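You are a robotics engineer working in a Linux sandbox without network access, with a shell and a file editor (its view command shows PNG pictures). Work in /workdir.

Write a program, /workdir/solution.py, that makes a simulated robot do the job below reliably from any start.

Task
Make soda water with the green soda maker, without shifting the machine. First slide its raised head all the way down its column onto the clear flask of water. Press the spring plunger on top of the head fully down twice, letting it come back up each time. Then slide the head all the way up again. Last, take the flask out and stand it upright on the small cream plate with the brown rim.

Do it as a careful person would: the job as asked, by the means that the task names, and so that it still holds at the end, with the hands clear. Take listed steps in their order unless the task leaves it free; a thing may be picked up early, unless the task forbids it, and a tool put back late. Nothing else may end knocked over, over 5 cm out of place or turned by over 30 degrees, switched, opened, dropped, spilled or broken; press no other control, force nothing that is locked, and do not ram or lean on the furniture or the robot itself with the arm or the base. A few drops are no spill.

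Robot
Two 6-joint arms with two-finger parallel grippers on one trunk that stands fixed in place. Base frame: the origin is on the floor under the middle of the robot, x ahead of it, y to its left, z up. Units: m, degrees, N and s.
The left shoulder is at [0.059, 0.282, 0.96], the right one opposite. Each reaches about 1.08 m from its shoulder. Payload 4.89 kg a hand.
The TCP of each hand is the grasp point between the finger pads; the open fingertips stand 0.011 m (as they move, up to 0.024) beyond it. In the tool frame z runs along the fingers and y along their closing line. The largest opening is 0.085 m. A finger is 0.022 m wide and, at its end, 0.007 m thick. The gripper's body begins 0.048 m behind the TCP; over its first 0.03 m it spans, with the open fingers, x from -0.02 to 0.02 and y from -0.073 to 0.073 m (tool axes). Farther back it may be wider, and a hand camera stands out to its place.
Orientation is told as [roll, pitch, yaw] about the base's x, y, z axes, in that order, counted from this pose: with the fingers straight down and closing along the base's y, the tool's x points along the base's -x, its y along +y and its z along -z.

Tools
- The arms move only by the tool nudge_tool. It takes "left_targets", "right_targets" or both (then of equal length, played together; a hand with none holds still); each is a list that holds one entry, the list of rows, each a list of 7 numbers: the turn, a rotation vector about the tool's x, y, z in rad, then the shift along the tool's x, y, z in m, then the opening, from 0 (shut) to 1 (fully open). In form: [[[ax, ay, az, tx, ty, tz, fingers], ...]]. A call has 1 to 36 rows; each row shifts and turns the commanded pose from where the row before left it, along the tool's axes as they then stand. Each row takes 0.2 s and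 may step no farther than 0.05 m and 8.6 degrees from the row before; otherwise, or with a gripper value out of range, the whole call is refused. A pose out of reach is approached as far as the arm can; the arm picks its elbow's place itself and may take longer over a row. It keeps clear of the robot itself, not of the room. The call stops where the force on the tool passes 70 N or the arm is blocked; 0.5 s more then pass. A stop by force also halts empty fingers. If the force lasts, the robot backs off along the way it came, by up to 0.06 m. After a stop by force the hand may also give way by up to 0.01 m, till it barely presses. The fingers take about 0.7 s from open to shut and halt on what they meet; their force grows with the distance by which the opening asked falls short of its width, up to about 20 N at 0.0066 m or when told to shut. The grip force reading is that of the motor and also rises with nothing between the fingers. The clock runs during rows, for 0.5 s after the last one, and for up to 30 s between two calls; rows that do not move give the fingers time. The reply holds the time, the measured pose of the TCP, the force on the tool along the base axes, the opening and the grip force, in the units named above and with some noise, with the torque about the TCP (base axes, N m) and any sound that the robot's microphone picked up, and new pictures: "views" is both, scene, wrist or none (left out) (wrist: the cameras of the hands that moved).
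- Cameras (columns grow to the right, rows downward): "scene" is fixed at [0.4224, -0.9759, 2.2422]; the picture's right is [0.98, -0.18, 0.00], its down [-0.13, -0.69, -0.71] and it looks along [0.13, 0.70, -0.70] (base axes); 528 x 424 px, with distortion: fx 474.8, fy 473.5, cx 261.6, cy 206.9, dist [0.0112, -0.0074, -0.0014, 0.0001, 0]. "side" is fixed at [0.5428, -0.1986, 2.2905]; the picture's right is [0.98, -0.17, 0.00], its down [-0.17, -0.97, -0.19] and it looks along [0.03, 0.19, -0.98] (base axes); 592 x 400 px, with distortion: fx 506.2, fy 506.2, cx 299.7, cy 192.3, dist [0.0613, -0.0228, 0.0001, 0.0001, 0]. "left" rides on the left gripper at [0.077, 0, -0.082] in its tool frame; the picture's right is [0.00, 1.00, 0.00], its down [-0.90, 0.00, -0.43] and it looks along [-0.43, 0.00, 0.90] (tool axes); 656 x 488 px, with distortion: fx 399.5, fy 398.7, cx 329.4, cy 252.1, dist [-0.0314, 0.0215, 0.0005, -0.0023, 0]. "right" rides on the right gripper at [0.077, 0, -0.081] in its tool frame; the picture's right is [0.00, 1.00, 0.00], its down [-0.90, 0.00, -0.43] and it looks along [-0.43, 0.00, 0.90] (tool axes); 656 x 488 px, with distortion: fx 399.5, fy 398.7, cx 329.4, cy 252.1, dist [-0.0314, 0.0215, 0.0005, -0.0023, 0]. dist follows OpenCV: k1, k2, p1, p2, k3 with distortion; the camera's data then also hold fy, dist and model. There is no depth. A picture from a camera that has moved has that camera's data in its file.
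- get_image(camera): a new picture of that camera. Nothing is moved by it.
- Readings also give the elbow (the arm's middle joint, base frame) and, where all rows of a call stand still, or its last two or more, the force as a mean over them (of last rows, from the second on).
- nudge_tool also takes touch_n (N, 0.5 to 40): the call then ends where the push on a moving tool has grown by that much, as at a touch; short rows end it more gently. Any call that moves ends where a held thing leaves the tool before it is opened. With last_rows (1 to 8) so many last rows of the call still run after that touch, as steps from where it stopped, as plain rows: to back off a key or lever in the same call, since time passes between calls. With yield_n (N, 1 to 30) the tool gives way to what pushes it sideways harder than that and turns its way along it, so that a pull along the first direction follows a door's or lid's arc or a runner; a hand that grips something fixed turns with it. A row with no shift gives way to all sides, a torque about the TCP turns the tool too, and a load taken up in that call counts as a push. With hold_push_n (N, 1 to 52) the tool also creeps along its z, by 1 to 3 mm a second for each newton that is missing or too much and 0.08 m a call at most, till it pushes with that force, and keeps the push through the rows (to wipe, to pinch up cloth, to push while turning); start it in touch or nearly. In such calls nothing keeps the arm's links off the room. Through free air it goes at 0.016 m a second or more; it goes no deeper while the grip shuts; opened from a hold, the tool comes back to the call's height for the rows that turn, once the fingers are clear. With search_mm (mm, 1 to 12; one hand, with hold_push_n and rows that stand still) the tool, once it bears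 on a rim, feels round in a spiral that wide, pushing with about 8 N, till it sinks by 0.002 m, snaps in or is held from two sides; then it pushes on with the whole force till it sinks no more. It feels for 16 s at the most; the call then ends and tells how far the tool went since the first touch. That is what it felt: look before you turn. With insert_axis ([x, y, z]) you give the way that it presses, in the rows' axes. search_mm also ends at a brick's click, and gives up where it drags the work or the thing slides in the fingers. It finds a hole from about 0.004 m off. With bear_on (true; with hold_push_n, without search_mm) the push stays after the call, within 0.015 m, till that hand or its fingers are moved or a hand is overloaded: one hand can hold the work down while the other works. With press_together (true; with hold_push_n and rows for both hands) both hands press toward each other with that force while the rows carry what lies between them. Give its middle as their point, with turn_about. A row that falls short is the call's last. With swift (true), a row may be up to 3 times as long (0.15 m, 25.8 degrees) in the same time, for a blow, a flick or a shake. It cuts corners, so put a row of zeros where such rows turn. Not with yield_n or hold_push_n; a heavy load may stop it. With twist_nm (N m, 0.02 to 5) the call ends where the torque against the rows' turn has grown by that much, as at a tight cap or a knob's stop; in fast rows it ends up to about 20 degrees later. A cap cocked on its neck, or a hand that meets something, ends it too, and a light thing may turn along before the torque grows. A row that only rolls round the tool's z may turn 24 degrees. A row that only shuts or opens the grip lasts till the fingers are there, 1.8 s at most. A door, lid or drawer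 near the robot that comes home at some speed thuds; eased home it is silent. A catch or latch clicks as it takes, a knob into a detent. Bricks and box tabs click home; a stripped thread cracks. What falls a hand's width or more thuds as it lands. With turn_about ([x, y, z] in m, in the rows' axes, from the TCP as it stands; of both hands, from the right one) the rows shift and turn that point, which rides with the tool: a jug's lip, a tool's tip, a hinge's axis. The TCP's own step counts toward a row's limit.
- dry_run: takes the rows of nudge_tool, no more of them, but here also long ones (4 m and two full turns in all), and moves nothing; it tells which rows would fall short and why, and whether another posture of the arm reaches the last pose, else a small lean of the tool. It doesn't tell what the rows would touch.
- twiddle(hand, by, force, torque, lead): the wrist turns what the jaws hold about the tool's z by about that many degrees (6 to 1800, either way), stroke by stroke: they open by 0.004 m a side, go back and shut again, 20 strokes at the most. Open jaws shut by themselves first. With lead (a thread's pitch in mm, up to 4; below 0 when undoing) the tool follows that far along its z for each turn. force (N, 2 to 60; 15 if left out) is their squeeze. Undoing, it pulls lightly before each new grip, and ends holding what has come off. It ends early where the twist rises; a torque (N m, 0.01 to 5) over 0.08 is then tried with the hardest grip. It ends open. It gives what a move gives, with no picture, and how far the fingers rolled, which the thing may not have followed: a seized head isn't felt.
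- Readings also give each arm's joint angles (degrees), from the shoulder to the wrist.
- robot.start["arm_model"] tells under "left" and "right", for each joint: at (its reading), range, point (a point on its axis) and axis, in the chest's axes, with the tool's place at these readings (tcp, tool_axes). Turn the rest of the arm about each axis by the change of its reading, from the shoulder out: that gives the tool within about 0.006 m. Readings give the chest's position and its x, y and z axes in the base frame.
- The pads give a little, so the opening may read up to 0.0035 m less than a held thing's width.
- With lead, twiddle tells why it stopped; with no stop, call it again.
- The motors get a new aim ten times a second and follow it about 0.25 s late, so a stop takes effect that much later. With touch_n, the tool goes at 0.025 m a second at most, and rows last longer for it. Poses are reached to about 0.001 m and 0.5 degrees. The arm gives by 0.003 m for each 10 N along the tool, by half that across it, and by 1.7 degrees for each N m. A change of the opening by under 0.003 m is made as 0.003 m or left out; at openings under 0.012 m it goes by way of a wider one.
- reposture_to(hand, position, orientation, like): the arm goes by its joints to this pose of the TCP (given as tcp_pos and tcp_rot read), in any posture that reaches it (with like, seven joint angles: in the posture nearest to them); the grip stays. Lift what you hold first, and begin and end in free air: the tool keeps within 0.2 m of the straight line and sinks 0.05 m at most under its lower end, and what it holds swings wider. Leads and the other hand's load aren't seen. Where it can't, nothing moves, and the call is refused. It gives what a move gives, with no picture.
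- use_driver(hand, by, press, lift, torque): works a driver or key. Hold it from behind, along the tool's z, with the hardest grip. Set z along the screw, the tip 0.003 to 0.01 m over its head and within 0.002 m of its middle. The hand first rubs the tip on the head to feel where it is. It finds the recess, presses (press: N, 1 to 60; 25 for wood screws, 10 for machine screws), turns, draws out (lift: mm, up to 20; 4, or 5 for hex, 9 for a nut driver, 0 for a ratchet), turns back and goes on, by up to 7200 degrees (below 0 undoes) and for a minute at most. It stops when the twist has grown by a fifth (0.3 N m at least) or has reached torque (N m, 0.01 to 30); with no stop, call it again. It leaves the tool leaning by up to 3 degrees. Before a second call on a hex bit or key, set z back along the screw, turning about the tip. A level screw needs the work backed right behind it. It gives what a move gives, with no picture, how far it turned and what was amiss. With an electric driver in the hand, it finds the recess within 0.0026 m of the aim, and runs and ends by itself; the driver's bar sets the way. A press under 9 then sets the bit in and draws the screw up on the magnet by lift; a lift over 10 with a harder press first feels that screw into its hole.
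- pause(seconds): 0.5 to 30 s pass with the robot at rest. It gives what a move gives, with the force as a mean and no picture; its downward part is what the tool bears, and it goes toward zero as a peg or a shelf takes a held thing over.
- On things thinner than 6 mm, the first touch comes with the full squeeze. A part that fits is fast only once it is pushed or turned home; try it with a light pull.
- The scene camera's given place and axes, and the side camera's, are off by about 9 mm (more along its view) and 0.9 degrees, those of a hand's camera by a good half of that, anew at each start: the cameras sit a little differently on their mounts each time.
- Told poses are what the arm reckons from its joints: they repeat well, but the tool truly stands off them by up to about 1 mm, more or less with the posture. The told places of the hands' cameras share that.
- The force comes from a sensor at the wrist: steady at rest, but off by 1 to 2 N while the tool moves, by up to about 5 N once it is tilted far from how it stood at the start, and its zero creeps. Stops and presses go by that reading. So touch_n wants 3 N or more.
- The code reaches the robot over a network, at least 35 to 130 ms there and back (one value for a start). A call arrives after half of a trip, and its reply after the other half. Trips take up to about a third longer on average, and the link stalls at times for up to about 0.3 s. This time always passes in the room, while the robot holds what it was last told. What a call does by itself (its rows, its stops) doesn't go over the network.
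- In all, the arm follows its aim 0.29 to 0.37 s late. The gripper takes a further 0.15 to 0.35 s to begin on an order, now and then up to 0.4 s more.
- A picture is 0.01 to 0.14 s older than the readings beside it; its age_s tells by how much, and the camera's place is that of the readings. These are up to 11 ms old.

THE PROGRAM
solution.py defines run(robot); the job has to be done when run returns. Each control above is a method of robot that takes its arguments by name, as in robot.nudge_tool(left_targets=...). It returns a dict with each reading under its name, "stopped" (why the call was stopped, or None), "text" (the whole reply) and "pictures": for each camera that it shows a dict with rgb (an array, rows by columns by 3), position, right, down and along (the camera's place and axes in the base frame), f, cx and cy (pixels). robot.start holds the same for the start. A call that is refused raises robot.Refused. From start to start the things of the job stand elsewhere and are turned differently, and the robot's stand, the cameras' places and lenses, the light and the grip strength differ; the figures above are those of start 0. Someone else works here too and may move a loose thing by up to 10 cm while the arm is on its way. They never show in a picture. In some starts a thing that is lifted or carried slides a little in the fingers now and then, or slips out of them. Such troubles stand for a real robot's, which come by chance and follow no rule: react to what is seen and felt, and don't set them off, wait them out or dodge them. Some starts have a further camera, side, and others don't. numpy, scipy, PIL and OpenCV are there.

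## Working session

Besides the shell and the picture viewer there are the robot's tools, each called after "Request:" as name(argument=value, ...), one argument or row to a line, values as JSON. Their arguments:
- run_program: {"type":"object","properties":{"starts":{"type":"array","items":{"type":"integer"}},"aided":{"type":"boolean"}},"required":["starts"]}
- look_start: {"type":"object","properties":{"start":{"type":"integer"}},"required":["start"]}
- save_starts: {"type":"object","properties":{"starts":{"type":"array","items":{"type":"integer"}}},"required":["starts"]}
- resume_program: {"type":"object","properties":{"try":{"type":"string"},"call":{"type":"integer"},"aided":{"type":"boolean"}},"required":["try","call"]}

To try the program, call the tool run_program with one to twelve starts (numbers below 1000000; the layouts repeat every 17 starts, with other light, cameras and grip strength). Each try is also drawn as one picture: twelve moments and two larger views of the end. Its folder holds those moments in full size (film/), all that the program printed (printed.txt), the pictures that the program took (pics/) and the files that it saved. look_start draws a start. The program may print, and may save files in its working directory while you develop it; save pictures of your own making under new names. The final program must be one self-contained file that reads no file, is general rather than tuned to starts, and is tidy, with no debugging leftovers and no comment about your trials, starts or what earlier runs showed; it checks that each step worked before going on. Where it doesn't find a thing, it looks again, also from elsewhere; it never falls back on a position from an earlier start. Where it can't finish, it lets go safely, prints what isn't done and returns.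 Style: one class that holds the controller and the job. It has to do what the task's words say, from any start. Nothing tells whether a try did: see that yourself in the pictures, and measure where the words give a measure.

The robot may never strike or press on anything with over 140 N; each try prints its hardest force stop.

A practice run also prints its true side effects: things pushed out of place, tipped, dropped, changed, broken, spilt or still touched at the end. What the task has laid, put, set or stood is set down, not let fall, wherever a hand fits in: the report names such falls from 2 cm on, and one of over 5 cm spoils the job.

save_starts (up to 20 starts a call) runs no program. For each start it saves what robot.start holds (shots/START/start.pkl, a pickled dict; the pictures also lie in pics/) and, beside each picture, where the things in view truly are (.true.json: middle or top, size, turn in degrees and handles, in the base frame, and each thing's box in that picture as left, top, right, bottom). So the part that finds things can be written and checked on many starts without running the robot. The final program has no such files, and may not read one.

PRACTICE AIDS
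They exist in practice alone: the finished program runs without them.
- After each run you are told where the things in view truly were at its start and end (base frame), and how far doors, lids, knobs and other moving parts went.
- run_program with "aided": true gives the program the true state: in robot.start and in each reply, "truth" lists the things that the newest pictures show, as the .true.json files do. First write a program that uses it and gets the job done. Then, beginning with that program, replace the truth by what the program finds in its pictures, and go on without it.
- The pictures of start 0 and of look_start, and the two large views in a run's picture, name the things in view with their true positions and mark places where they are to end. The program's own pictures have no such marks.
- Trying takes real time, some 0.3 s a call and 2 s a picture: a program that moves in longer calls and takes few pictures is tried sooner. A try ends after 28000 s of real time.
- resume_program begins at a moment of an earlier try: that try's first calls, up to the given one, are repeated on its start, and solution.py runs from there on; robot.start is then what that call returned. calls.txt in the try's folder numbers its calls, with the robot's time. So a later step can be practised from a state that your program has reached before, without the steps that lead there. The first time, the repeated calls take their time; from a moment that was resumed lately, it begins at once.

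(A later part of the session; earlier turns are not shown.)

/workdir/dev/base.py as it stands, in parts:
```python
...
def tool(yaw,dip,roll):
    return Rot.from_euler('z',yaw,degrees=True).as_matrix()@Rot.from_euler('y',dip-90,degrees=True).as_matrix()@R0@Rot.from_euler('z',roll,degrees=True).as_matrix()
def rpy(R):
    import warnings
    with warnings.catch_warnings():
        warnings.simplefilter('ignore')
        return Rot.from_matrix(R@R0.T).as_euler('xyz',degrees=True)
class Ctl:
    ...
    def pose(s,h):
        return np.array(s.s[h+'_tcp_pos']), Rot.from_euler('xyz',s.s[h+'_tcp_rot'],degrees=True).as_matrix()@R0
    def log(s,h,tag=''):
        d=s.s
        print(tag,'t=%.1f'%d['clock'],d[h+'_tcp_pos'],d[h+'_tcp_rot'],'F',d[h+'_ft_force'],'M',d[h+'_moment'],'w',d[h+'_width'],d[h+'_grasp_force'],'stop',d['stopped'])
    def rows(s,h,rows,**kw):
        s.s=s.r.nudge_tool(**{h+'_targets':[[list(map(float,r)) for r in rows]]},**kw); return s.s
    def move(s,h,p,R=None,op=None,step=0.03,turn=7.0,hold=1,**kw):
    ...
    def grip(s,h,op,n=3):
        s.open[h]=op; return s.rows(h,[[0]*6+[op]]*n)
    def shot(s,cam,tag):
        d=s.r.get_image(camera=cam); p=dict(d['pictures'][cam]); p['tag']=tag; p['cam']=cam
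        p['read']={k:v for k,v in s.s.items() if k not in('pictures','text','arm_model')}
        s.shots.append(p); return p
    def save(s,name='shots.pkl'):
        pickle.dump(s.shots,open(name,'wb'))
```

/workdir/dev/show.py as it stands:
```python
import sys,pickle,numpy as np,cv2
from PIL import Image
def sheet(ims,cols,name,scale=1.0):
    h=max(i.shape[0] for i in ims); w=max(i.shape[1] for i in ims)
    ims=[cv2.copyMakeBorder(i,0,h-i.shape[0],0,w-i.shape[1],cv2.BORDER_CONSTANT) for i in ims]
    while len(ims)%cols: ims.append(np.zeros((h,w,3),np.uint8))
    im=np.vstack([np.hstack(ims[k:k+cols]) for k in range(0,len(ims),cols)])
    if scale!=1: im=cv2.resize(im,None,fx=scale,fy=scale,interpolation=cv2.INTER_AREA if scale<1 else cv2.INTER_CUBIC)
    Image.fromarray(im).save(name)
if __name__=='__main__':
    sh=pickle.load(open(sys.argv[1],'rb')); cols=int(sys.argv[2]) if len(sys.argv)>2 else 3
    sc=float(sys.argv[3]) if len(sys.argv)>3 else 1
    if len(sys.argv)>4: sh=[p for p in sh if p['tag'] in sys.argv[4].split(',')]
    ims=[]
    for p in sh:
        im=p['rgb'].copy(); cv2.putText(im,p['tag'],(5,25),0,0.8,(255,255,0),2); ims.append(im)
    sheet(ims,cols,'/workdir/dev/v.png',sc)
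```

View /workdir/dev/v.png

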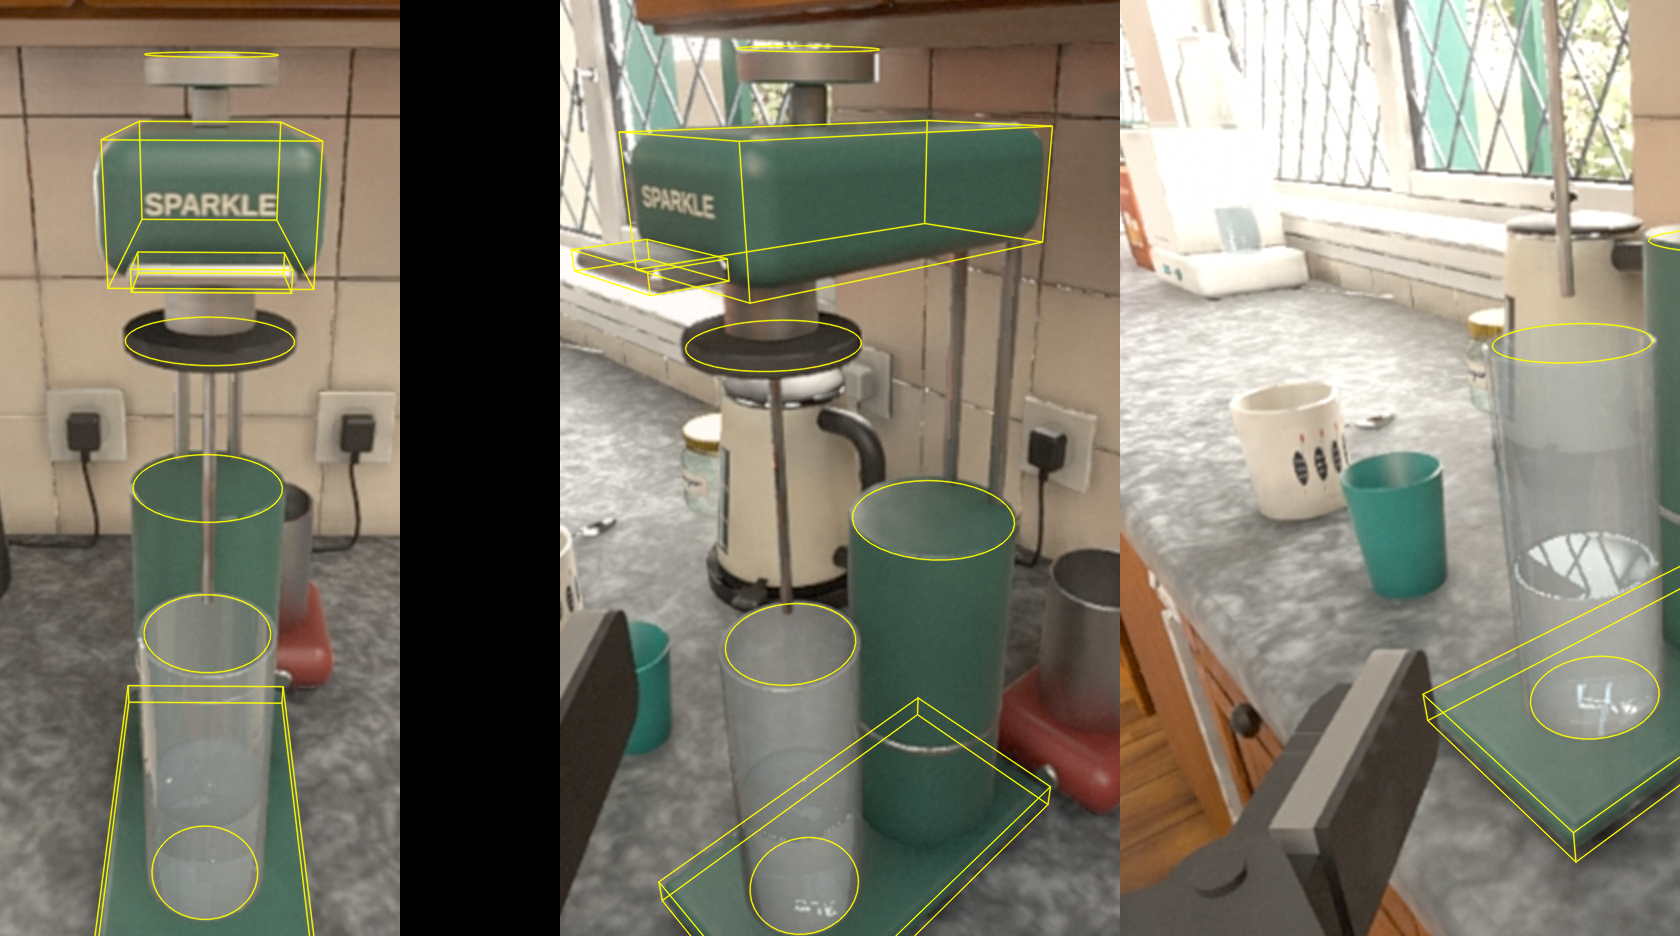

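```bash
cd /workdir; cat > dev/e2.py <<'E'
def truth(s,name):
    for t in s['truth'] if isinstance(s['truth'],list) else s['truth']['things']:
        if t['name']==name: return t
def run(robot):
    c=Ctl(robot); h='right'
    O=np.array(truth(robot.start,'soda flask')['centre']); O[2]=0.91
    P=np.array(truth(robot.start,'side plate')['centre']); P[2]=0.91
    def tr(tag):
        d=robot.get_image(camera='scene')
        try: print('   truth',tag,[(t['name'][-7:],t['centre'],t.get('now'),t.get('tilt')) for t in (d['truth'] if isinstance(d['truth'],list) else d['truth']['things']) if 'soda' in t['name'] or 'plate' in t['name']])
        except Exception as e: print(e,list(d))
    def rel(d,n=1,hold=2,**kw):
        p,R=c.pose(h); c.rows(h,[[0,0,0,*(R.T@np.array(d)/n),c.open[h]]]*n+[[0]*6+[c.open[h]]]*hold,**kw)
        d=c.s; print('  t=%.1f'%d['clock'],d[h+'_tcp_pos'],'F',d[h+'_ft_force'],'M',d[h+'_moment'],'w',d[h+'_width'],d['stopped'] or '',[l for l in d['text'].split('\n') if 'sound' in l or 'heard' in l])
    c.s=robot.reposture_to(hand=h,position=[0.42,-0.05,1.3],orientation=list(rpy(tool(45,15,180))),like=[18,-14,0,91,-29,-64,-7])
    c.move(h,O+[-.17,0,.412],tool(0,0,90),op=0.5,hold=2); c.log(h,'pre')
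    c.move(h,O+[-.072,0,.412],step=0.015,hold=2); c.log(h,'at'); c.shot(h,'tab')
    c.grip(h,0,5); c.log(h,'grip'); c.shot(h,'tabg'); tr('grip')
    for k in range(3): rel([0,0,-0.002])
    for k in range(3): rel([0,0,-0.048],8,hold=0)
    rel([0,0,0]); tr('low')
    for k in range(12):
        rel([0,0,-0.0015])
        if c.s[h+'_ft_force'][2]>30: break
    tr('down'); c.shot(h,'down')
    rel([0,0,0.003]); c.grip(h,0.5,4); tr('released')
    rel([-0.1,0,0],5)
    c.move(h,O+[-.15,0,.38],tool(0,25,180),op=0); c.shot(h,'pl0')
    c.move(h,O+[.01,0,.36],hold=2); c.log(h,'over'); c.shot(h,'pl1')
    for k in range(22):
        rel([0,0,-0.002])
        if k in(8,12): tr('p')
        if c.s[h+'_ft_force'][2]>45: break
    tr('pressed'); c.shot(h,'pl2'); c.shot('scene','pl2s')
    rel([0,0,0.04],5); tr('up')
    c.save()
E
cat dev/base.py dev/e2.py > solution.py
```

```text
(no output)
```

Request:
run_program(
  starts=[0],
  aided=true,
)

```text
start 0: the program ran to its end; ended at 83 s after 66 calls; force stops 0; side effects: none; picture: runs/003_start0/film.png
truly, at the start (base frame, m): soda maker head middle [0.762, 0.01, 1.336], slid to 0.1584 (shut 0.0, open 0.16); soda maker plunger middle [0.743, 0.01, 1.39], slid to -0.0 (shut 0.0, open 0.012); soda flask middle [0.718, 0.01, 1.023], turned 0.0 degrees; side plate middle [0.706, -0.23, 0.922], turned -146.0 degrees; espresso beaker middle [0.72, 0.22, 0.953], turned 0.0 degrees; mug middle [0.734, 0.412, 0.958], turned 40.0 degrees; water jug middle [0.73, -0.5, 0.982], turned 90.0 degrees
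truly, at the end (base frame, m): soda maker head middle [0.762, 0.01, 1.177], slid to -0.0 (shut 0.0, open 0.16); soda maker plunger middle [0.743, 0.01, 1.231], slid to -0.0 (shut 0.0, open 0.012); soda flask middle [0.718, 0.01, 1.023], turned 0.0 degrees; side plate middle [0.706, -0.23, 0.922], turned -146.0 degrees; soda maker middle [0.773, 0.01, 1.125], turned -90.0 degrees; paper straw drawer middle [0.925, -0.05, 1.46], slid to 0.0 (shut 0.0, open 0.16); coffee filter drawer middle [0.925, 0.213, 1.46], slid to 0.0 (shut 0.0, open 0.16); espresso beaker middle [0.72, 0.22, 0.953], turned 0.0 degrees; frother jug middle [0.96, -0.04, 1.015], turned -90.0 degrees; mug middle [0.734, 0.412, 0.958], turned 40.0 degrees; glass middle [0.944, 0.04, 1.599], turned -95.0 degrees; glass middle [0.944, -0.077, 1.599], turned -85.0 degrees; milk frother middle [0.96, -0.04, 0.935], turned -90.0 degrees; kettle lid middle [0.961, 0.315, 1.125], turned to -0.0 degrees (shut 0.0, open 82.0); glass middle [0.944, 0.16, 1.599], turned -92.0 degrees; descaler drawer middle [0.925, -0.313, 1.46], slid to 0.0 (shut 0.0, open 0.16)
truly, parts that move: soda maker head slides from 0 (shut) to 160 (open) mm: 158.4 at the start, -0 to 158.5 on the way, -0 at the end; soda maker plunger slides from 0 (shut) to 12 (open) mm: -0 at the start, -0 to 12 on the way, -0 at the end; paper straw drawer slides from 0 (shut) to 160 (open) mm: 0 at the start, 0 to 0 on the way, 0 at the end; coffee filter drawer slides from 0 (shut) to 160 (open) mm: 0 at the start, 0 to 0 on the way, 0 at the end; descaler drawer slides from 0 (shut) to 160 (open) mm: 0 at the start, 0 to 0 on the way, 0 at the end; kettle switch turns from 0 (shut) to 14 (open) degrees: 0 at the start, 0 to 0 on the way, 0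 at the end; kettle lid turns from 0 (shut) to 82 (open) degrees: -0 at the start, -0 to -0 on the way, -0 at the end
1.2604] F [3.1, 3.2, -0.8] M [-0.18, 0.13, -0.51] w 0.0  []
  t=61.0 [0.7122, 0.0095, 1.2589] F [3.0, 2.7, -0.9] M [-0.15, 0.09, -0.45] w 0.0  []
  t=62.3 [0.7122, 0.0094, 1.2573] F [2.9, 2.7, 0.8] M [-0.16, 0.12, -0.45] w 0.0  []
  t=63.6 [0.7119, 0.0093, 1.2558] F [3.9, 3.1, 3.3] M [-0.15, 0.01, -0.44] w 0.0  []
   truth p [('er head', [0.762, 0.01, 1.177], -0.0, None), ('plunger', [0.743, 0.01, 1.23], 0.0014, None), ('a flask', [0.718, 0.01, 1.023], None, 0), ('e plate', [0.706, -0.23, 0.922], None, 0), ('a maker', [0.773, 0.01, 1.125], None, 0)]
  t=64.9 [0.7122, 0.0095, 1.2546] F [2.9, 2.8, 4.2] M [-0.17, -0.01, -0.45] w 0.0  []
  t=66.2 [0.7121, 0.0095, 1.2528] F [3.3, 3.4, 5.1] M [-0.2, -0.05, -0.51] w 0.0  []
  t=67.5 [0.7119, 0.0093, 1.2516] F [3.8, 3.5, 5.7] M [-0.15, -0.1, -0.49] w 0.0  []
  t=68.8 [0.7121, 0.0094, 1.2503] F [4.0, 3.7, 7.1] M [-0.17, 0.0, -0.51] w 0.0  []
   truth p [('er head', [0.762, 0.01, 1.177], -0.0, None), ('plunger', [0.743, 0.01, 1.225], 0.0068, None), ('a flask', [0.718, 0.01, 1.023], None, 0), ('e plate', [0.706, -0.23, 0.922], None, 0), ('a maker', [0.773, 0.01, 1.125], None, 0)]
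  t=70.1 [0.712, 0.0092, 1.2488] F [3.9, 4.0, 7.7] M [-0.18, -0.08, -0.54] w 0.0  ['heard: click']
  t=71.4 [0.7123, 0.0092, 1.2465] F [4.4, 3.2, 8.7] M [-0.14, -0.11, -0.42] w 0.0  []
  t=72.7 [0.7119, 0.0093, 1.2453] F [4.0, 3.5, 9.7] M [-0.17, -0.08, -0.49] w 0.0  []
  t=74.0 [0.7119, 0.0093, 1.2447] F [5.6, 4.4, 13.5] M [-0.18, -0.17, -0.54] w 0.0  []
  t=75.3 [0.7118, 0.0093, 1.2446] F [6.8, 4.4, 16.5] M [-0.17, -0.22, -0.52] w 0.0  []
  t=76.6 [0.7117, 0.0093, 1.2444] F [7.3, 4.5, 21.0] M [-0.14, -0.32, -0.48] w 0.0  []
  t=77.8 [0.7116, 0.0092, 1.2443] F [7.9, 4.9, 24.0] M [-0.15, -0.37, -0.51] w 0.0  []
  t=79.1 [0.7115, 0.0092, 1.2442] F [8.0, 4.8, 27.4] M [-0.15, -0.5, -0.51] w 0.0  []
  t=80.4 [0.7112, 0.0093, 1.244] F [9.4, 4.9, 32.3] M [-0.14, -0.59, -0.49] w 0.0  []
   truth pressed [('er head', [0.762, 0.01, 1.177], -0.0, None), ('plunger', [0.743, 0.01, 1.219], 0.012, None), ('a flask', [0.718, 0.01, 1.023], None, 0), ('e plate', [0.706, -0.23, 0.922], None, 0), ('a maker', [0.773, 0.01, 1.125], None, 0)]
  t=82.7 [0.7133, 0.0092, 1.2692] F [2.9, 2.6, -1.5] M [-0.14, 0.01, -0.44] w 0.0  []
   truth up [('er head', [0.762, 0.01, 1.177], -0.0, None), ('plunger', [0.743, 0.01, 1.231], -0.0, None), ('a flask', [0.718, 0.01, 1.023], None, 0), ('e plate', [0.706, -0.23, 0.922], None, 0), ('a maker', [0.773, 0.01, 1.125], None, 0)]
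```

```bash
cd /workdir; sed -e "s/('a flask.*//" runs/003_start0/printed.txt | head -42; python3 dev/show.py runs/003_start0/shots.pkl 3 0.7 tab,tabg,down,pl0,pl1,pl2s
```

```text
pre t=7.8 [0.548, 0.0097, 1.3224] [90.0, 0.1, -90.0] F [2.8, 3.4, -2.4] M [0.0, -0.28, -0.59] w 0.0423 0.0 stop None
at t=10.3 [0.6464, 0.0089, 1.3222] [90.0, 0.1, -90.0] F [2.6, 3.5, -2.8] M [0.0, -0.33, -0.61] w 0.0423 0.1 stop None
grip t=12.6 [0.6463, 0.0089, 1.3222] [90.0, 0.1, -90.0] F [2.3, 3.9, -2.8] M [-0.04, -0.34, -0.78] w 0.0088 19.7 stop None
   truth grip [('er head', [0.762, 0.01, 1.336], 0.1585, None), ('plunger', [0.743, 0.01, 1.39], -0.0, None), 
  t=14.0 [0.6461, 0.0088, 1.3206] F [2.6, 3.1, -0.3] M [-0.05, -0.3, -0.61] w 0.0088  []
  t=15.3 [0.6462, 0.0089, 1.3188] F [2.8, 3.7, 0.0] M [-0.02, -0.29, -0.74] w 0.0088  []
  t=16.6 [0.6463, 0.0089, 1.3171] F [3.1, 3.7, 0.2] M [-0.04, -0.31, -0.63] w 0.0088  []
  t=18.9 [0.6462, 0.0087, 1.2685] F [2.4, 3.1, -0.2] M [0.0, -0.34, -0.53] w 0.0088  []
  t=21.2 [0.6464, 0.0088, 1.2205] F [2.5, 3.6, -0.1] M [0.0, -0.35, -0.42] w 0.0088  []
  t=23.5 [0.6461, 0.0089, 1.1724] F [3.3, 3.4, 0.1] M [0.01, -0.28, -0.69] w 0.0088  []
  t=24.8 [0.6461, 0.0089, 1.1723] F [2.9, 3.1, -1.4] M [-0.01, -0.36, -0.51] w 0.0088  []
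   truth low [('er head', [0.762, 0.01, 1.186], 0.0086, None), ('plunger', [0.743, 0.01, 1.24], -0.0, None), 
  t=26.1 [0.6462, 0.0087, 1.1713] F [3.3, 2.6, 0.2] M [-0.04, -0.24, -0.36] w 0.0088  []
  t=27.4 [0.6461, 0.0089, 1.1696] F [3.2, 2.9, -0.1] M [-0.02, -0.28, -0.39] w 0.0088  []
  t=28.7 [0.6463, 0.0089, 1.168] F [2.8, 3.9, -0.2] M [-0.03, -0.3, -0.84] w 0.0088  []
  t=30.0 [0.6462, 0.0088, 1.1663] F [2.5, 3.4, -0.3] M [-0.03, -0.26, -0.52] w 0.0088  []
  t=31.2 [0.6463, 0.0088, 1.1653] F [2.6, 2.8, 0.1] M [-0.03, -0.22, -0.26] w 0.0088  []
  t=32.5 [0.6462, 0.0091, 1.1637] F [2.3, 3.0, 0.4] M [-0.03, -0.32, -0.38] w 0.0088  []
  t=33.8 [0.6462, 0.0091, 1.1636] F [2.6, 3.3, 3.6] M [-0.06, -0.3, -0.59] w 0.0088  []
  t=35.1 [0.6462, 0.0091, 1.1636] F [2.4, 3.1, 5.7] M [-0.09, -0.33, -0.52] w 0.0088  []
  t=36.4 [0.6462, 0.0091, 1.1635] F [2.7, 2.8, 9.8] M [-0.11, -0.38, -0.51] w 0.0088  []
  t=37.7 [0.6462, 0.0091, 1.1635] F [2.7, 2.9, 11.8] M [-0.12, -0.39, -0.54] w 0.0092  []
  t=39.0 [0.6462, 0.0091, 1.1634] F [3.0, 2.5, 16.2] M [-0.18, -0.37, -0.51] w 0.0088  []
  t=40.2 [0.6462, 0.0091, 1.1633] F [2.9, 2.3, 18.4] M [-0.2, -0.4, -0.5] w 0.0088  []
   truth down [('er head', [0.762, 0.01, 1.177], -0.0, None), ('plunger', [0.743, 0.01, 1.231], -0.0, None), 
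  t=41.7 [0.6462, 0.0091, 1.1635] F [2.7, 2.5, 11.7] M [-0.14, -0.44, -0.48] w 0.0092  []
   truth released [('er head', [0.762, 0.01, 1.177], -0.0, None), ('plunger', [0.743, 0.01, 1.231], -0.0, None), 
  t=46.3 [0.5466, 0.0092, 1.1577] F [2.6, 3.3, -2.1] M [0.03, -0.24, -0.57] w 0.0428  []
over t=52.0 [0.7125, 0.0092, 1.2721] [0.6, 64.9, -179.5] F [3.1, 3.1, -0.6] M [-0.18, 0.15, -0.49] w 0.0 15.9 stop None
  t=53.3 [0.712, 0.0095, 1.2705] F [2.7, 2.8, -0.7] M [-0.16, 0.12, -0.46] w 0.0  []
  t=54.6 [0.7123, 0.0095, 1.2687] F [2.0, 3.4, -0.8] M [-0.19, 0.07, -0.52] w 0.0  []
  t=55.9 [0.7121, 0.0095, 1.2666] F [2.9, 3.1, -0.8] M [-0.17, 0.1, -0.49] w 0.0  []
  t=57.1 [0.7119, 0.0094, 1.2646] F [2.8, 3.2, -0.7] M [-0.17, 0.13, -0.49] w 0.0  []
  t=58.4 [0.7121, 0.0095, 1.2626] F [2.6, 2.9, -1.4] M [-0.16, 0.03, -0.45] w 0.0  []
  t=59.7 [0.7124, 0.0094, 1.2604] F [3.1, 3.2, -0.8] M [-0.18, 0.13, -0.51] w 0.0  []
  t=61.0 [0.7122, 0.0095, 1.2589] F [3.0, 2.7, -0.9] M [-0.15, 0.09, -0.45] w 0.0  []
  t=62.3 [0.7122, 0.0094, 1.2573] F [2.9, 2.7, 0.8] M [-0.16, 0.12, -0.45] w 0.0  []
  t=63.6 [0.7119, 0.0093, 1.2558] F [3.9, 3.1, 3.3] M [-0.15, 0.01, -0.44] w 0.0  []
   truth p [('er head', [0.762, 0.01, 1.177], -0.0, None), ('plunger', [0.743, 0.01, 1.23], 0.0014, None), 
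  t=64.9 [0.7122, 0.0095, 1.2546] F [2.9, 2.8, 4.2] M [-0.17, -0.01, -0.45] w 0.0  []
  t=66.2 [0.7121, 0.0095, 1.2528] F [3.3, 3.4, 5.1] M [-0.2, -0.05, -0.51] w 0.0  []
  t=67.5 [0.7119, 0.0093, 1.2516] F [3.8, 3.5, 5.7] M [-0.15, -0.1, -0.49] w 0.0  []
```

View /workdir/dev/v.png

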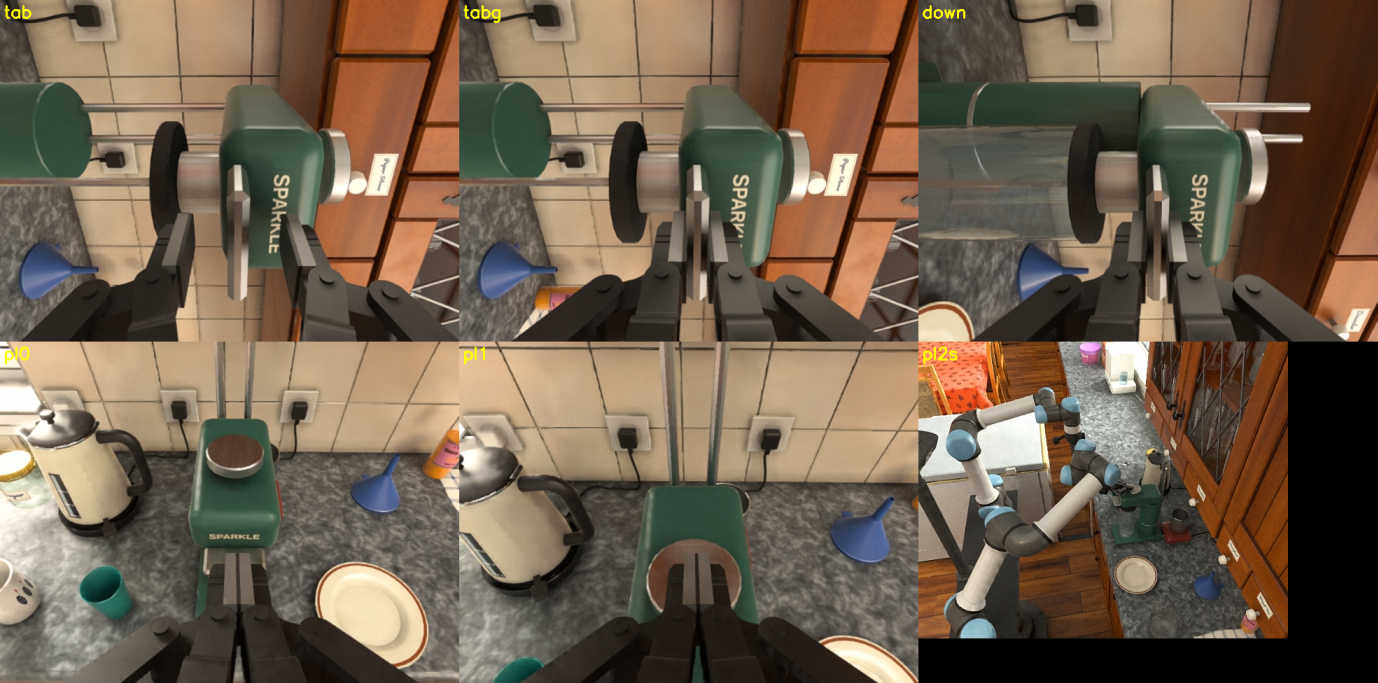

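```bash
cd /workdir; cat > dev/e3.py <<'E'
def things(s):
    t=s['truth']; return {x['name']:x for x in (t if isinstance(t,list) else t['things'])}
def run(robot):
    c=Ctl(robot); h='right'; T=things(robot.start)
    O=np.array(T['soda flask']['centre']); O[2]=0.91
    def tr(tag,cam=h):
        p=c.shot(cam,tag); t=things(c.last); T.update(t)
        print('   truth',tag,[(k[-6:],v['centre'],v.get('now',v.get('tilt'))) for k,v in t.items() if k in('soda flask','side plate','soda maker head')])
    def pr(tag=''):
        d=c.s; print(' ',tag,'t=%.1f'%d['clock'],d[h+'_tcp_pos'],'F',d[h+'_ft_force'],'M',d[h+'_moment'],'w',d[h+'_width'],d[h+'_grasp_force'],d['stopped'] or '',*[l for l in d['text'].split('\n') if 'heard' in l])
    def rel(d,n=1,hold=2,quiet=False,**kw):
        p,R=c.pose(h); c.rows(h,[[0,0,0,*(R.T@np.array(d)/n),c.open[h]]]*n+[[0]*6+[c.open[h]]]*hold,**kw)
        if not quiet: pr()
        return c.s[h+'_ft_force'][2]
    c.s=robot.reposture_to(hand=h,position=[0.42,-0.05,1.3],orientation=list(rpy(tool(45,15,180))),like=[18,-14,0,91,-29,-64,-7])
    tr('a')
    c.move(h,O+[-.26,0,.39],tool(0,0,180)); tr('b')
    def to_tab(z):
        c.move(h,O+[-.16,0,z],tool(0,0,90),op=0.5,hold=2); c.move(h,O+[-.072,0,z],step=0.015,hold=3); f0=c.s[h+'_ft_force'][2]
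        c.grip(h,0,5); return f0
    f0=to_tab(.412)
    f1=rel([0,0,-0.150],25,hold=0,quiet=True); print('slide down',f1-f0)
    for k in range(12):
        if rel([0,0,-0.002],quiet=True)>f0+8: break
    pr('down'); zl=c.s[h+'_tcp_pos'][2]; rel([0,0,0.003],quiet=True); c.grip(h,0.5,4); rel([-0.09,0,0],4,quiet=True)
    c.move(h,O+[-.15,0,.38],tool(0,25,180),op=0); tr('pl0')
    c.move(h,O+[-.006,0,.356],hold=3); f0=c.s[h+'_ft_force'][2]
    for j in range(2):
        L=[]
        for k in range(16):
            f=rel([0,0,-0.003],quiet=True)-f0; L.append((round(c.s[h+'_tcp_pos'][2]*1000,1),round(f,1),*(['click'] if 'click' in c.s['text'] else [])))
            if f>25: break
        print('press',L)
        rel([0,0,0.003*(k+1)],4,quiet=True)
    c.move(h,O+[-.16,0,.37])
    f0=to_tab(zl-O[2]); print('f0',f0)
    rel([0,0,0.005]); rel([0,0,0.147],25,hold=0)
    for k in range(10):
        if rel([0,0,0.0015])<f0-12: break
    tr('top'); rel([0,0,-0.002]); c.grip(h,0.5,4); rel([-0.09,0,0],4,quiet=True)
    c.move(h,O+[-.22,0,.24],tool(0,5,180),op=1); tr('c')
    F=np.array(T['soda flask']['centre']); F[2]=1.04
    c.move(h,F+[-.12,0,0],hold=2); tr('d')
    F=np.array(T['soda flask']['centre']); F[2]=1.04
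    c.move(h,F+[-.004,0,0],step=0.015,hold=3); pr('around'); tr('e')
    c.grip(h,0,5); pr('grip'); tr('f')
    rel([0,0,0.010],3,hold=3); tr('g')
    P=np.array(T['side plate']['centre'])
    rel([0,-0.05,0],5,hold=0); rel([0,-0.02,0.008],2,hold=0);  tr('h')
    P=np.array(T['side plate']['centre'])
    p,R=c.pose(h); d=np.r_[P[:2]-p[:2]-[.004,0],0]
    for k in range(3):
        rel(d/3,5,hold=2); tr('i%d'%k)
    f0=c.s[h+'_ft_force'][2]
    rel([0,0,-0.04],20,hold=0,touch_n=3); rel([0,0,0]); tr('j')
    c.grip(h,1,5); pr('open'); rel([-0.14,0,0],8); tr('k')
    c.save()
E
sed -i "s/d=s.r.get_image(camera=cam); /d=s.last=s.r.get_image(camera=cam); /" dev/base.py
cat dev/base.py dev/e3.py > solution.py
```

```text
(no output)
```

Request:
run_program(
  starts=[1],
  aided=true,
)

```text
start 1: the program ran to its end; ended at 140 s after 87 calls; force stops 0; side effects: none; picture: runs/004_start1/film.png
truly, at the start (base frame, m): soda maker head middle [0.712, -0.04, 1.336], slid to 0.1584 (shut 0.0, open 0.16); soda maker plunger middle [0.693, -0.04, 1.39], slid to -0.0 (shut 0.0, open 0.012); soda flask middle [0.668, -0.04, 1.023], turned 0.0 degrees; side plate middle [0.697, -0.279, 0.922], turned -18.0 degrees; mug middle [0.684, 0.362, 0.958], turned 40.0 degrees; espresso beaker middle [0.67, 0.17, 0.953], turned 0.0 degrees; soda maker middle [0.723, -0.04, 1.125], turned -90.0 degrees; water jug middle [0.68, -0.55, 0.982], turned 90.0 degrees; kettle lid middle [0.911, 0.265, 1.125], turned to -0.0 degrees (shut 0.0, open 82.0); kettle switch middle [0.813, 0.213, 0.948], turned to 0.0 degrees (shut 0.0, open 14.0); descaler drawer middle [0.875, -0.363, 1.46], slid to 0.0 (shut 0.0, open 0.16); coffee filter drawer middle [0.875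, 0.163, 1.46], slid to 0.0 (shut 0.0, open 0.16)
truly, at the end (base frame, m): soda maker head middle [0.712, -0.04, 1.337], slid to 0.1599 (shut 0.0, open 0.16); soda maker plunger middle [0.692, -0.04, 1.391], slid to -0.0 (shut 0.0, open 0.012); soda flask middle [0.698, -0.279, 1.01], turned 0.0 degrees; side plate middle [0.697, -0.279, 0.922], turned -18.0 degrees; water jug middle [0.68, -0.55, 0.982], turned 90.0 degrees; soda maker middle [0.722, -0.04, 1.125], turned -90.0 degrees; mug middle [0.684, 0.362, 0.958], turned 40.0 degrees; tea strainer drawer middle [0.756, -0.295, 0.764], slid to 0.0 (shut 0.0, open 0.369); espresso beaker middle [0.67, 0.17, 0.953], turned 0.0 degrees; frother button middle [0.843, -0.102, 0.937], slid to -0.0 (shut 0.0, open 0.003); frother jug middle [0.91, -0.09, 1.015], turned -90.0 degrees; kettle lid middle [0.911, 0.265, 1.125], turned to -0.0 degrees (shut 0.0, open 82.0); milk frother middle [0.91, -0.09, 0.935], turned -90.0 degrees; kettle switch middle [0.813, 0.213, 0.948], turned to 0.0 degrees (shut 0.0, open 14.0); funnel middle [0.96, -0.39, 0.972], turned 0.0 degrees; coffee filter drawer middle [0.875, 0.163, 1.46], slid to 0.0 (shut 0.0, open 0.16)
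truly, parts that move: soda maker head slides from 0 (shut) to 160 (open) mm: 158.4 at the start, -0 to 160 on the way, 159.9 at the end; soda maker plunger slides from 0 (shut) to 12 (open) mm: -0 at the start, -0 to 12 on the way, -0 at the end; kettle lid turns from 0 (shut) to 82 (open) degrees: -0 at the start, -0 to -0 on the way, -0 at the end; kettle switch turns from 0 (shut) to 14 (open) degrees: 0 at the start, 0 to 0 on the way, 0 at the end; descaler drawer slides from 0 (shut) to 160 (open) mm: 0 at the start, 0 to 0 on the way, 0 at the end; coffee filter drawer slides from 0 (shut) to 160 (open) mm: 0 at the start, 0 to 0 on the way, 0 at the end; paper straw drawer slides from 0 (shut) to 160 (open) mm: 0 at the start, 0 to 0 on the way, 0 at the end; frother button slides from 0 (shut) to 3 (open) mm: -0 at the start, -0 to -0 on the way, -0 at the end

  around t=116.3 [0.6628, -0.0404, 1.04] F [-3.8, -1.2, -0.6] M [0.02, -0.18, 0.2] w 0.0847 0.2 
   truth e [('r head', [0.712, -0.04, 1.337], 0.16), (' flask', [0.667, -0.04, 1.023], 0), (' plate', [0.697, -0.279, 0.922], 0)]
  grip t=118.5 [0.6627, -0.0403, 1.0401] F [-5.0, -1.6, -0.4] M [0.09, -0.15, 0.2] w 0.0737 29.9 
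   truth f [('r head', [0.712, -0.04, 1.337], 0.16), (' flask', [0.667, -0.041, 1.023], 0), (' plate', [0.697, -0.279, 0.922], 0)]
   t=120.5 [0.6631, -0.0406, 1.0503] F [-3.4, -1.2, -5.2] M [0.03, -0.18, 0.19] w 0.0737 30.1 
   truth g [('r head', [0.712, -0.04, 1.337], 0.1599), (' flask', [0.668, -0.041, 1.033], 0), (' plate', [0.697, -0.279, 0.922], 0)]
   t=122.2 [0.6627, -0.0903, 1.05] F [-3.3, -0.8, -4.7] M [0.03, -0.11, 0.14] w 0.0737 29.5 
   t=123.4 [0.6629, -0.1105, 1.0579] F [-3.7, -0.6, -4.9] M [0.02, -0.14, 0.12] w 0.0737 29.3 
   truth h [('r head', [0.712, -0.04, 1.337], 0.1599), (' flask', [0.668, -0.111, 1.041], 0), (' plate', [0.697, -0.279, 0.922], 0)]
   t=125.5 [0.6732, -0.1665, 1.0579] F [-3.3, -0.9, -4.9] M [0.02, -0.13, 0.16] w 0.0737 29.7 
   truth i0 [('r head', [0.712, -0.04, 1.337], 0.1599), (' flask', [0.678, -0.167, 1.041], 0), (' plate', [0.697, -0.279, 0.922], 0)]
   t=127.7 [0.6834, -0.2225, 1.0575] F [-3.1, -1.7, -5.3] M [0.01, -0.19, 0.27] w 0.0737 29.7 
   truth i1 [('r head', [0.712, -0.04, 1.337], 0.1599), (' flask', [0.688, -0.223, 1.041], 0), (' plate', [0.697, -0.279, 0.922], 0)]
   t=129.9 [0.6935, -0.2786, 1.0566] F [-3.2, -1.0, -4.9] M [0.02, -0.12, 0.18] w 0.0737 30.3 
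   truth i2 [('r head', [0.712, -0.04, 1.337], 0.1599), (' flask', [0.698, -0.279, 1.039], 0), (' plate', [0.697, -0.279, 0.922], 0)]
   t=134.0 [0.6936, -0.2787, 1.0272] F [-2.9, -1.2, -3.9] M [0.05, -0.23, 0.21] w 0.0737 29.8 stopped in row 18 (right hand): the force on the tool changed by as much as was asked; the commanded pose now lies on the row's line, as far along as the tool got
   t=135.3 [0.6937, -0.2787, 1.0275] F [-3.1, -1.1, -4.9] M [0.04, -0.15, 0.19] w 0.0737 29.5 
   truth j [('r head', [0.712, -0.04, 1.337], 0.1599), (' flask', [0.698, -0.279, 1.01], 0), (' plate', [0.697, -0.279, 0.922], 0)]
  open t=137.5 [0.6937, -0.2787, 1.0275] F [-3.2, -1.6, -0.7] M [0.03, -0.18, 0.26] w 0.0851 0.0 
   t=140.2 [0.5545, -0.2779, 1.0265] F [-3.7, -1.2, -0.7] M [0.04, -0.18, 0.2] w 0.0851 0.1 
   truth k [('r head', [0.712, -0.04, 1.337], 0.1599), (' flask', [0.698, -0.279, 1.01], 0), (' plate', [0.697, -0.279, 0.922], 0)]
```

```bash
cd /workdir; head -24 runs/004_start1/printed.txt | cut -c1-330; python3 dev/show.py runs/004_start1/shots.pkl 3 0.7 c,d,e,f,h,i0,i1,j,k
```

```text
   truth a [('r head', [0.712, -0.04, 1.336], 0.1584), (' flask', [0.668, -0.04, 1.023], 0), (' plate', [0.697, -0.279, 0.922], 0)]
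   truth b [('r head', [0.712, -0.04, 1.336], 0.1584), (' flask', [0.668, -0.04, 1.023], 0), (' plate', [0.697, -0.279, 0.922], 0)]
slide down 3.2
  down t=28.7 [0.5961, -0.0397, 1.1637] F [-1.5, -0.6, 9.9] M [-0.01, -0.06, 0.33] w 0.0087 29.7 
   truth pl0 [('r head', [0.712, -0.04, 1.177], -0.0), (' flask', [0.668, -0.04, 1.023], 0), (' plate', [0.697, -0.279, 0.922], 0)]
press [(1263.0, 0.0), (1259.9, -0.1), (1257.2, 0.4), (1255.7, 4.3), (1253.6, 4.9), (1251.4, 6.3), (1248.7, 8.2, 'click'), (1246.5, 9.5), (1244.6, 10.9), (1244.4, 17.8), (1244.2, 23.8), (1243.8, 30.8)]
press [(1263.1, 0.2), (1260.5, -0.2), (1257.3, -0.1), (1255.6, 4.0), (1253.6, 4.9), (1251.6, 6.0), (1249.0, 7.8, 'click'), (1246.6, 9.1), (1244.8, 10.5), (1244.5, 17.6), (1244.3, 23.9), (1243.9, 30.6)]
f0 -0.7
   t=88.2 [0.5959, -0.04, 1.1674] F [-4.3, -1.1, -9.4] M [-0.01, 0.04, 0.11] w 0.0087 29.9 
   t=94.2 [0.5959, -0.0399, 1.3166] F [-3.7, -1.9, -7.5] M [-0.12, 0.06, 0.35] w 0.0087 29.0 
   t=95.5 [0.5958, -0.04, 1.3182] F [-4.0, -1.8, -9.3] M [-0.11, 0.06, 0.47] w 0.0087 29.8 
   t=96.9 [0.5958, -0.0399, 1.3197] F [-3.9, -1.0, -9.5] M [-0.04, 0.01, 0.08] w 0.0087 29.9 
   t=98.2 [0.5957, -0.0401, 1.3211] F [-3.5, -1.3, -9.3] M [-0.1, 0.06, 0.25] w 0.0087 29.5 
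   t=99.5 [0.5959, -0.04, 1.3224] F [-3.3, -1.3, -9.2] M [-0.13, 0.03, 0.09] w 0.0087 29.3 
   t=100.9 [0.5961, -0.04, 1.3241] F [-4.0, -2.2, -10.4] M [-0.1, -0.09, 0.39] w 0.0087 29.4 
   t=102.2 [0.5964, -0.0401, 1.3242] F [-2.3, -2.0, -14.4] M [-0.1, -0.05, 0.5] w 0.0087 29.8 
   truth top [('r head', [0.712, -0.04, 1.337], 0.16), (' flask', [0.668, -0.04, 1.023], 0), (' plate', [0.697, -0.279, 0.922], 0)]
   t=103.6 [0.5957, -0.0401, 1.3238] F [-5.5, -2.1, -8.7] M [-0.11, -0.02, 0.24] w 0.0087 29.7 
   truth c [('r head', [0.712, -0.04, 1.337], 0.16), (' flask', [0.667, -0.04, 1.023], 0), (' plate', [0.697, -0.279, 0.922], 0)]
   truth d [('r head', [0.712, -0.04, 1.337], 0.16), (' flask', [0.667, -0.04, 1.023], 0), (' plate', [0.697, -0.279, 0.922], 0)]
  around t=116.3 [0.6628, -0.0404, 1.04] F [-3.8, -1.2, -0.6] M [0.02, -0.18, 0.2] w 0.0847 0.2 
   truth e [('r head', [0.712, -0.04, 1.337], 0.16), (' flask', [0.667, -0.04, 1.023], 0), (' plate', [0.697, -0.279, 0.922], 0)]
  grip t=118.5 [0.6627, -0.0403, 1.0401] F [-5.0, -1.6, -0.4] M [0.09, -0.15, 0.2] w 0.0737 29.9 
   truth f [('r head', [0.712, -0.04, 1.337], 0.16), (' flask', [0.667, -0.041, 1.023], 0), (' plate', [0.697, -0.279, 0.922], 0)]
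```

View /workdir/dev/v.png

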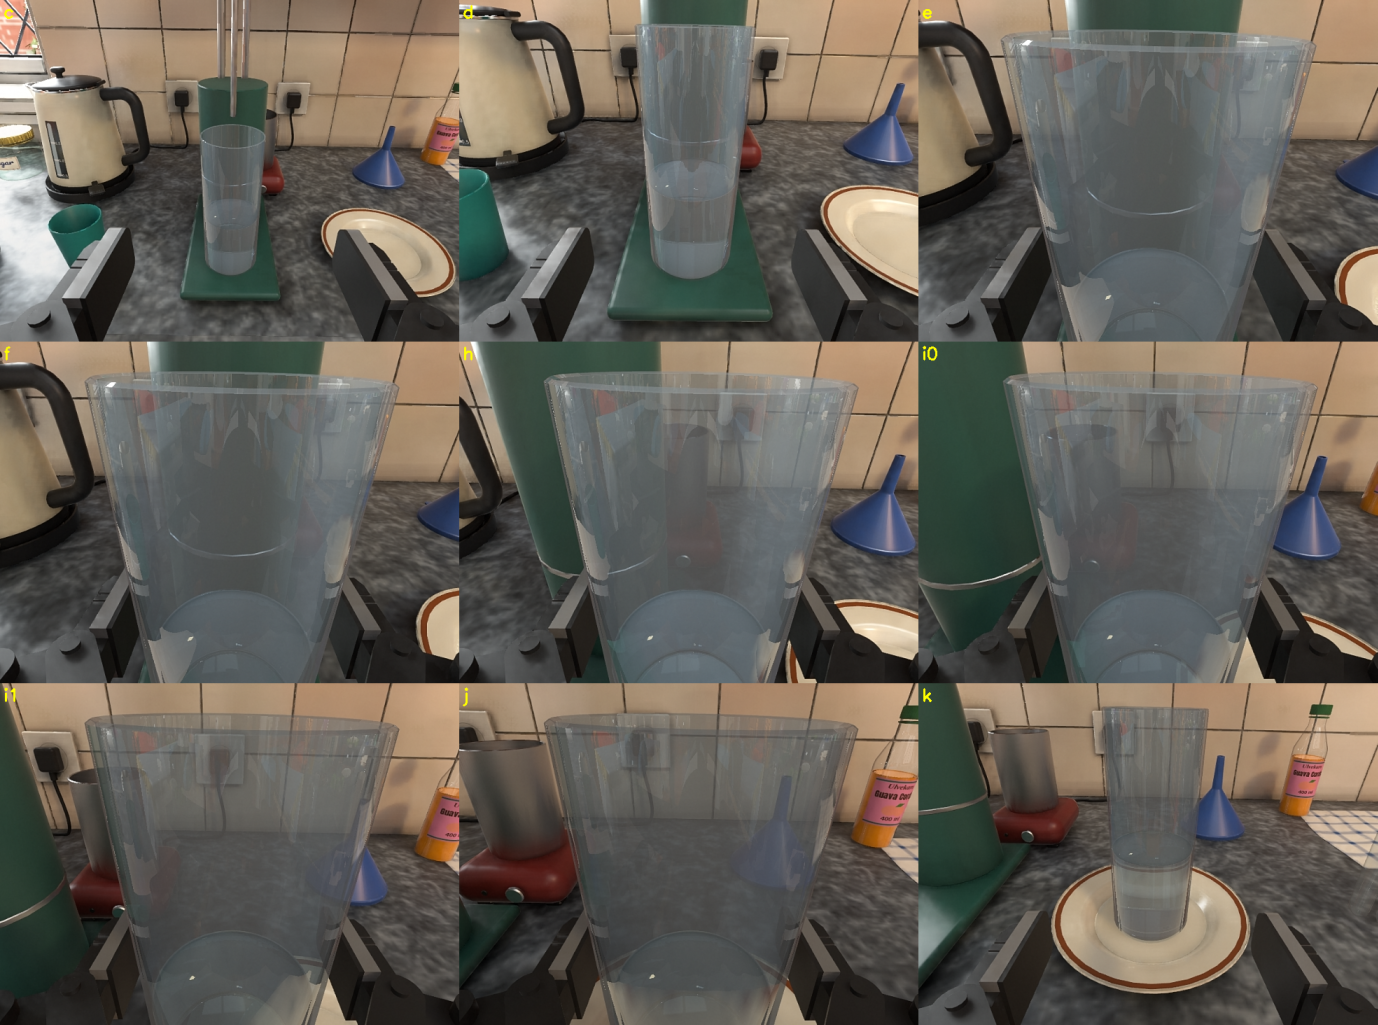

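```bash
cd /workdir; python3 - <<'E'
s=open('dev/e3.py').read()
s=s.replace("def run(robot):\n","def run(robot):\n    import sys; out=sys.stdout; sys.stdout=open('log.txt','w',buffering=1)\n    try: run2(robot)\n    finally: sys.stdout=out\ndef run2(robot):\n")
s=s.replace("rel([0,0,0.005]); rel([0,0,0.147],25,hold=0)\n    for k in range(10):\n        if rel([0,0,0.0015])<f0-12: break","f1=rel([0,0,0.005],hold=3); rel([0,0,0.149],25,hold=0)\n    for k in range(12):\n        if rel([0,0,0.001],hold=3)<f1-2.5: break")
open('dev/e3.py','w').write(s)
E
cat dev/base.py dev/e3.py > solution.py
```

```text
(no output)
```

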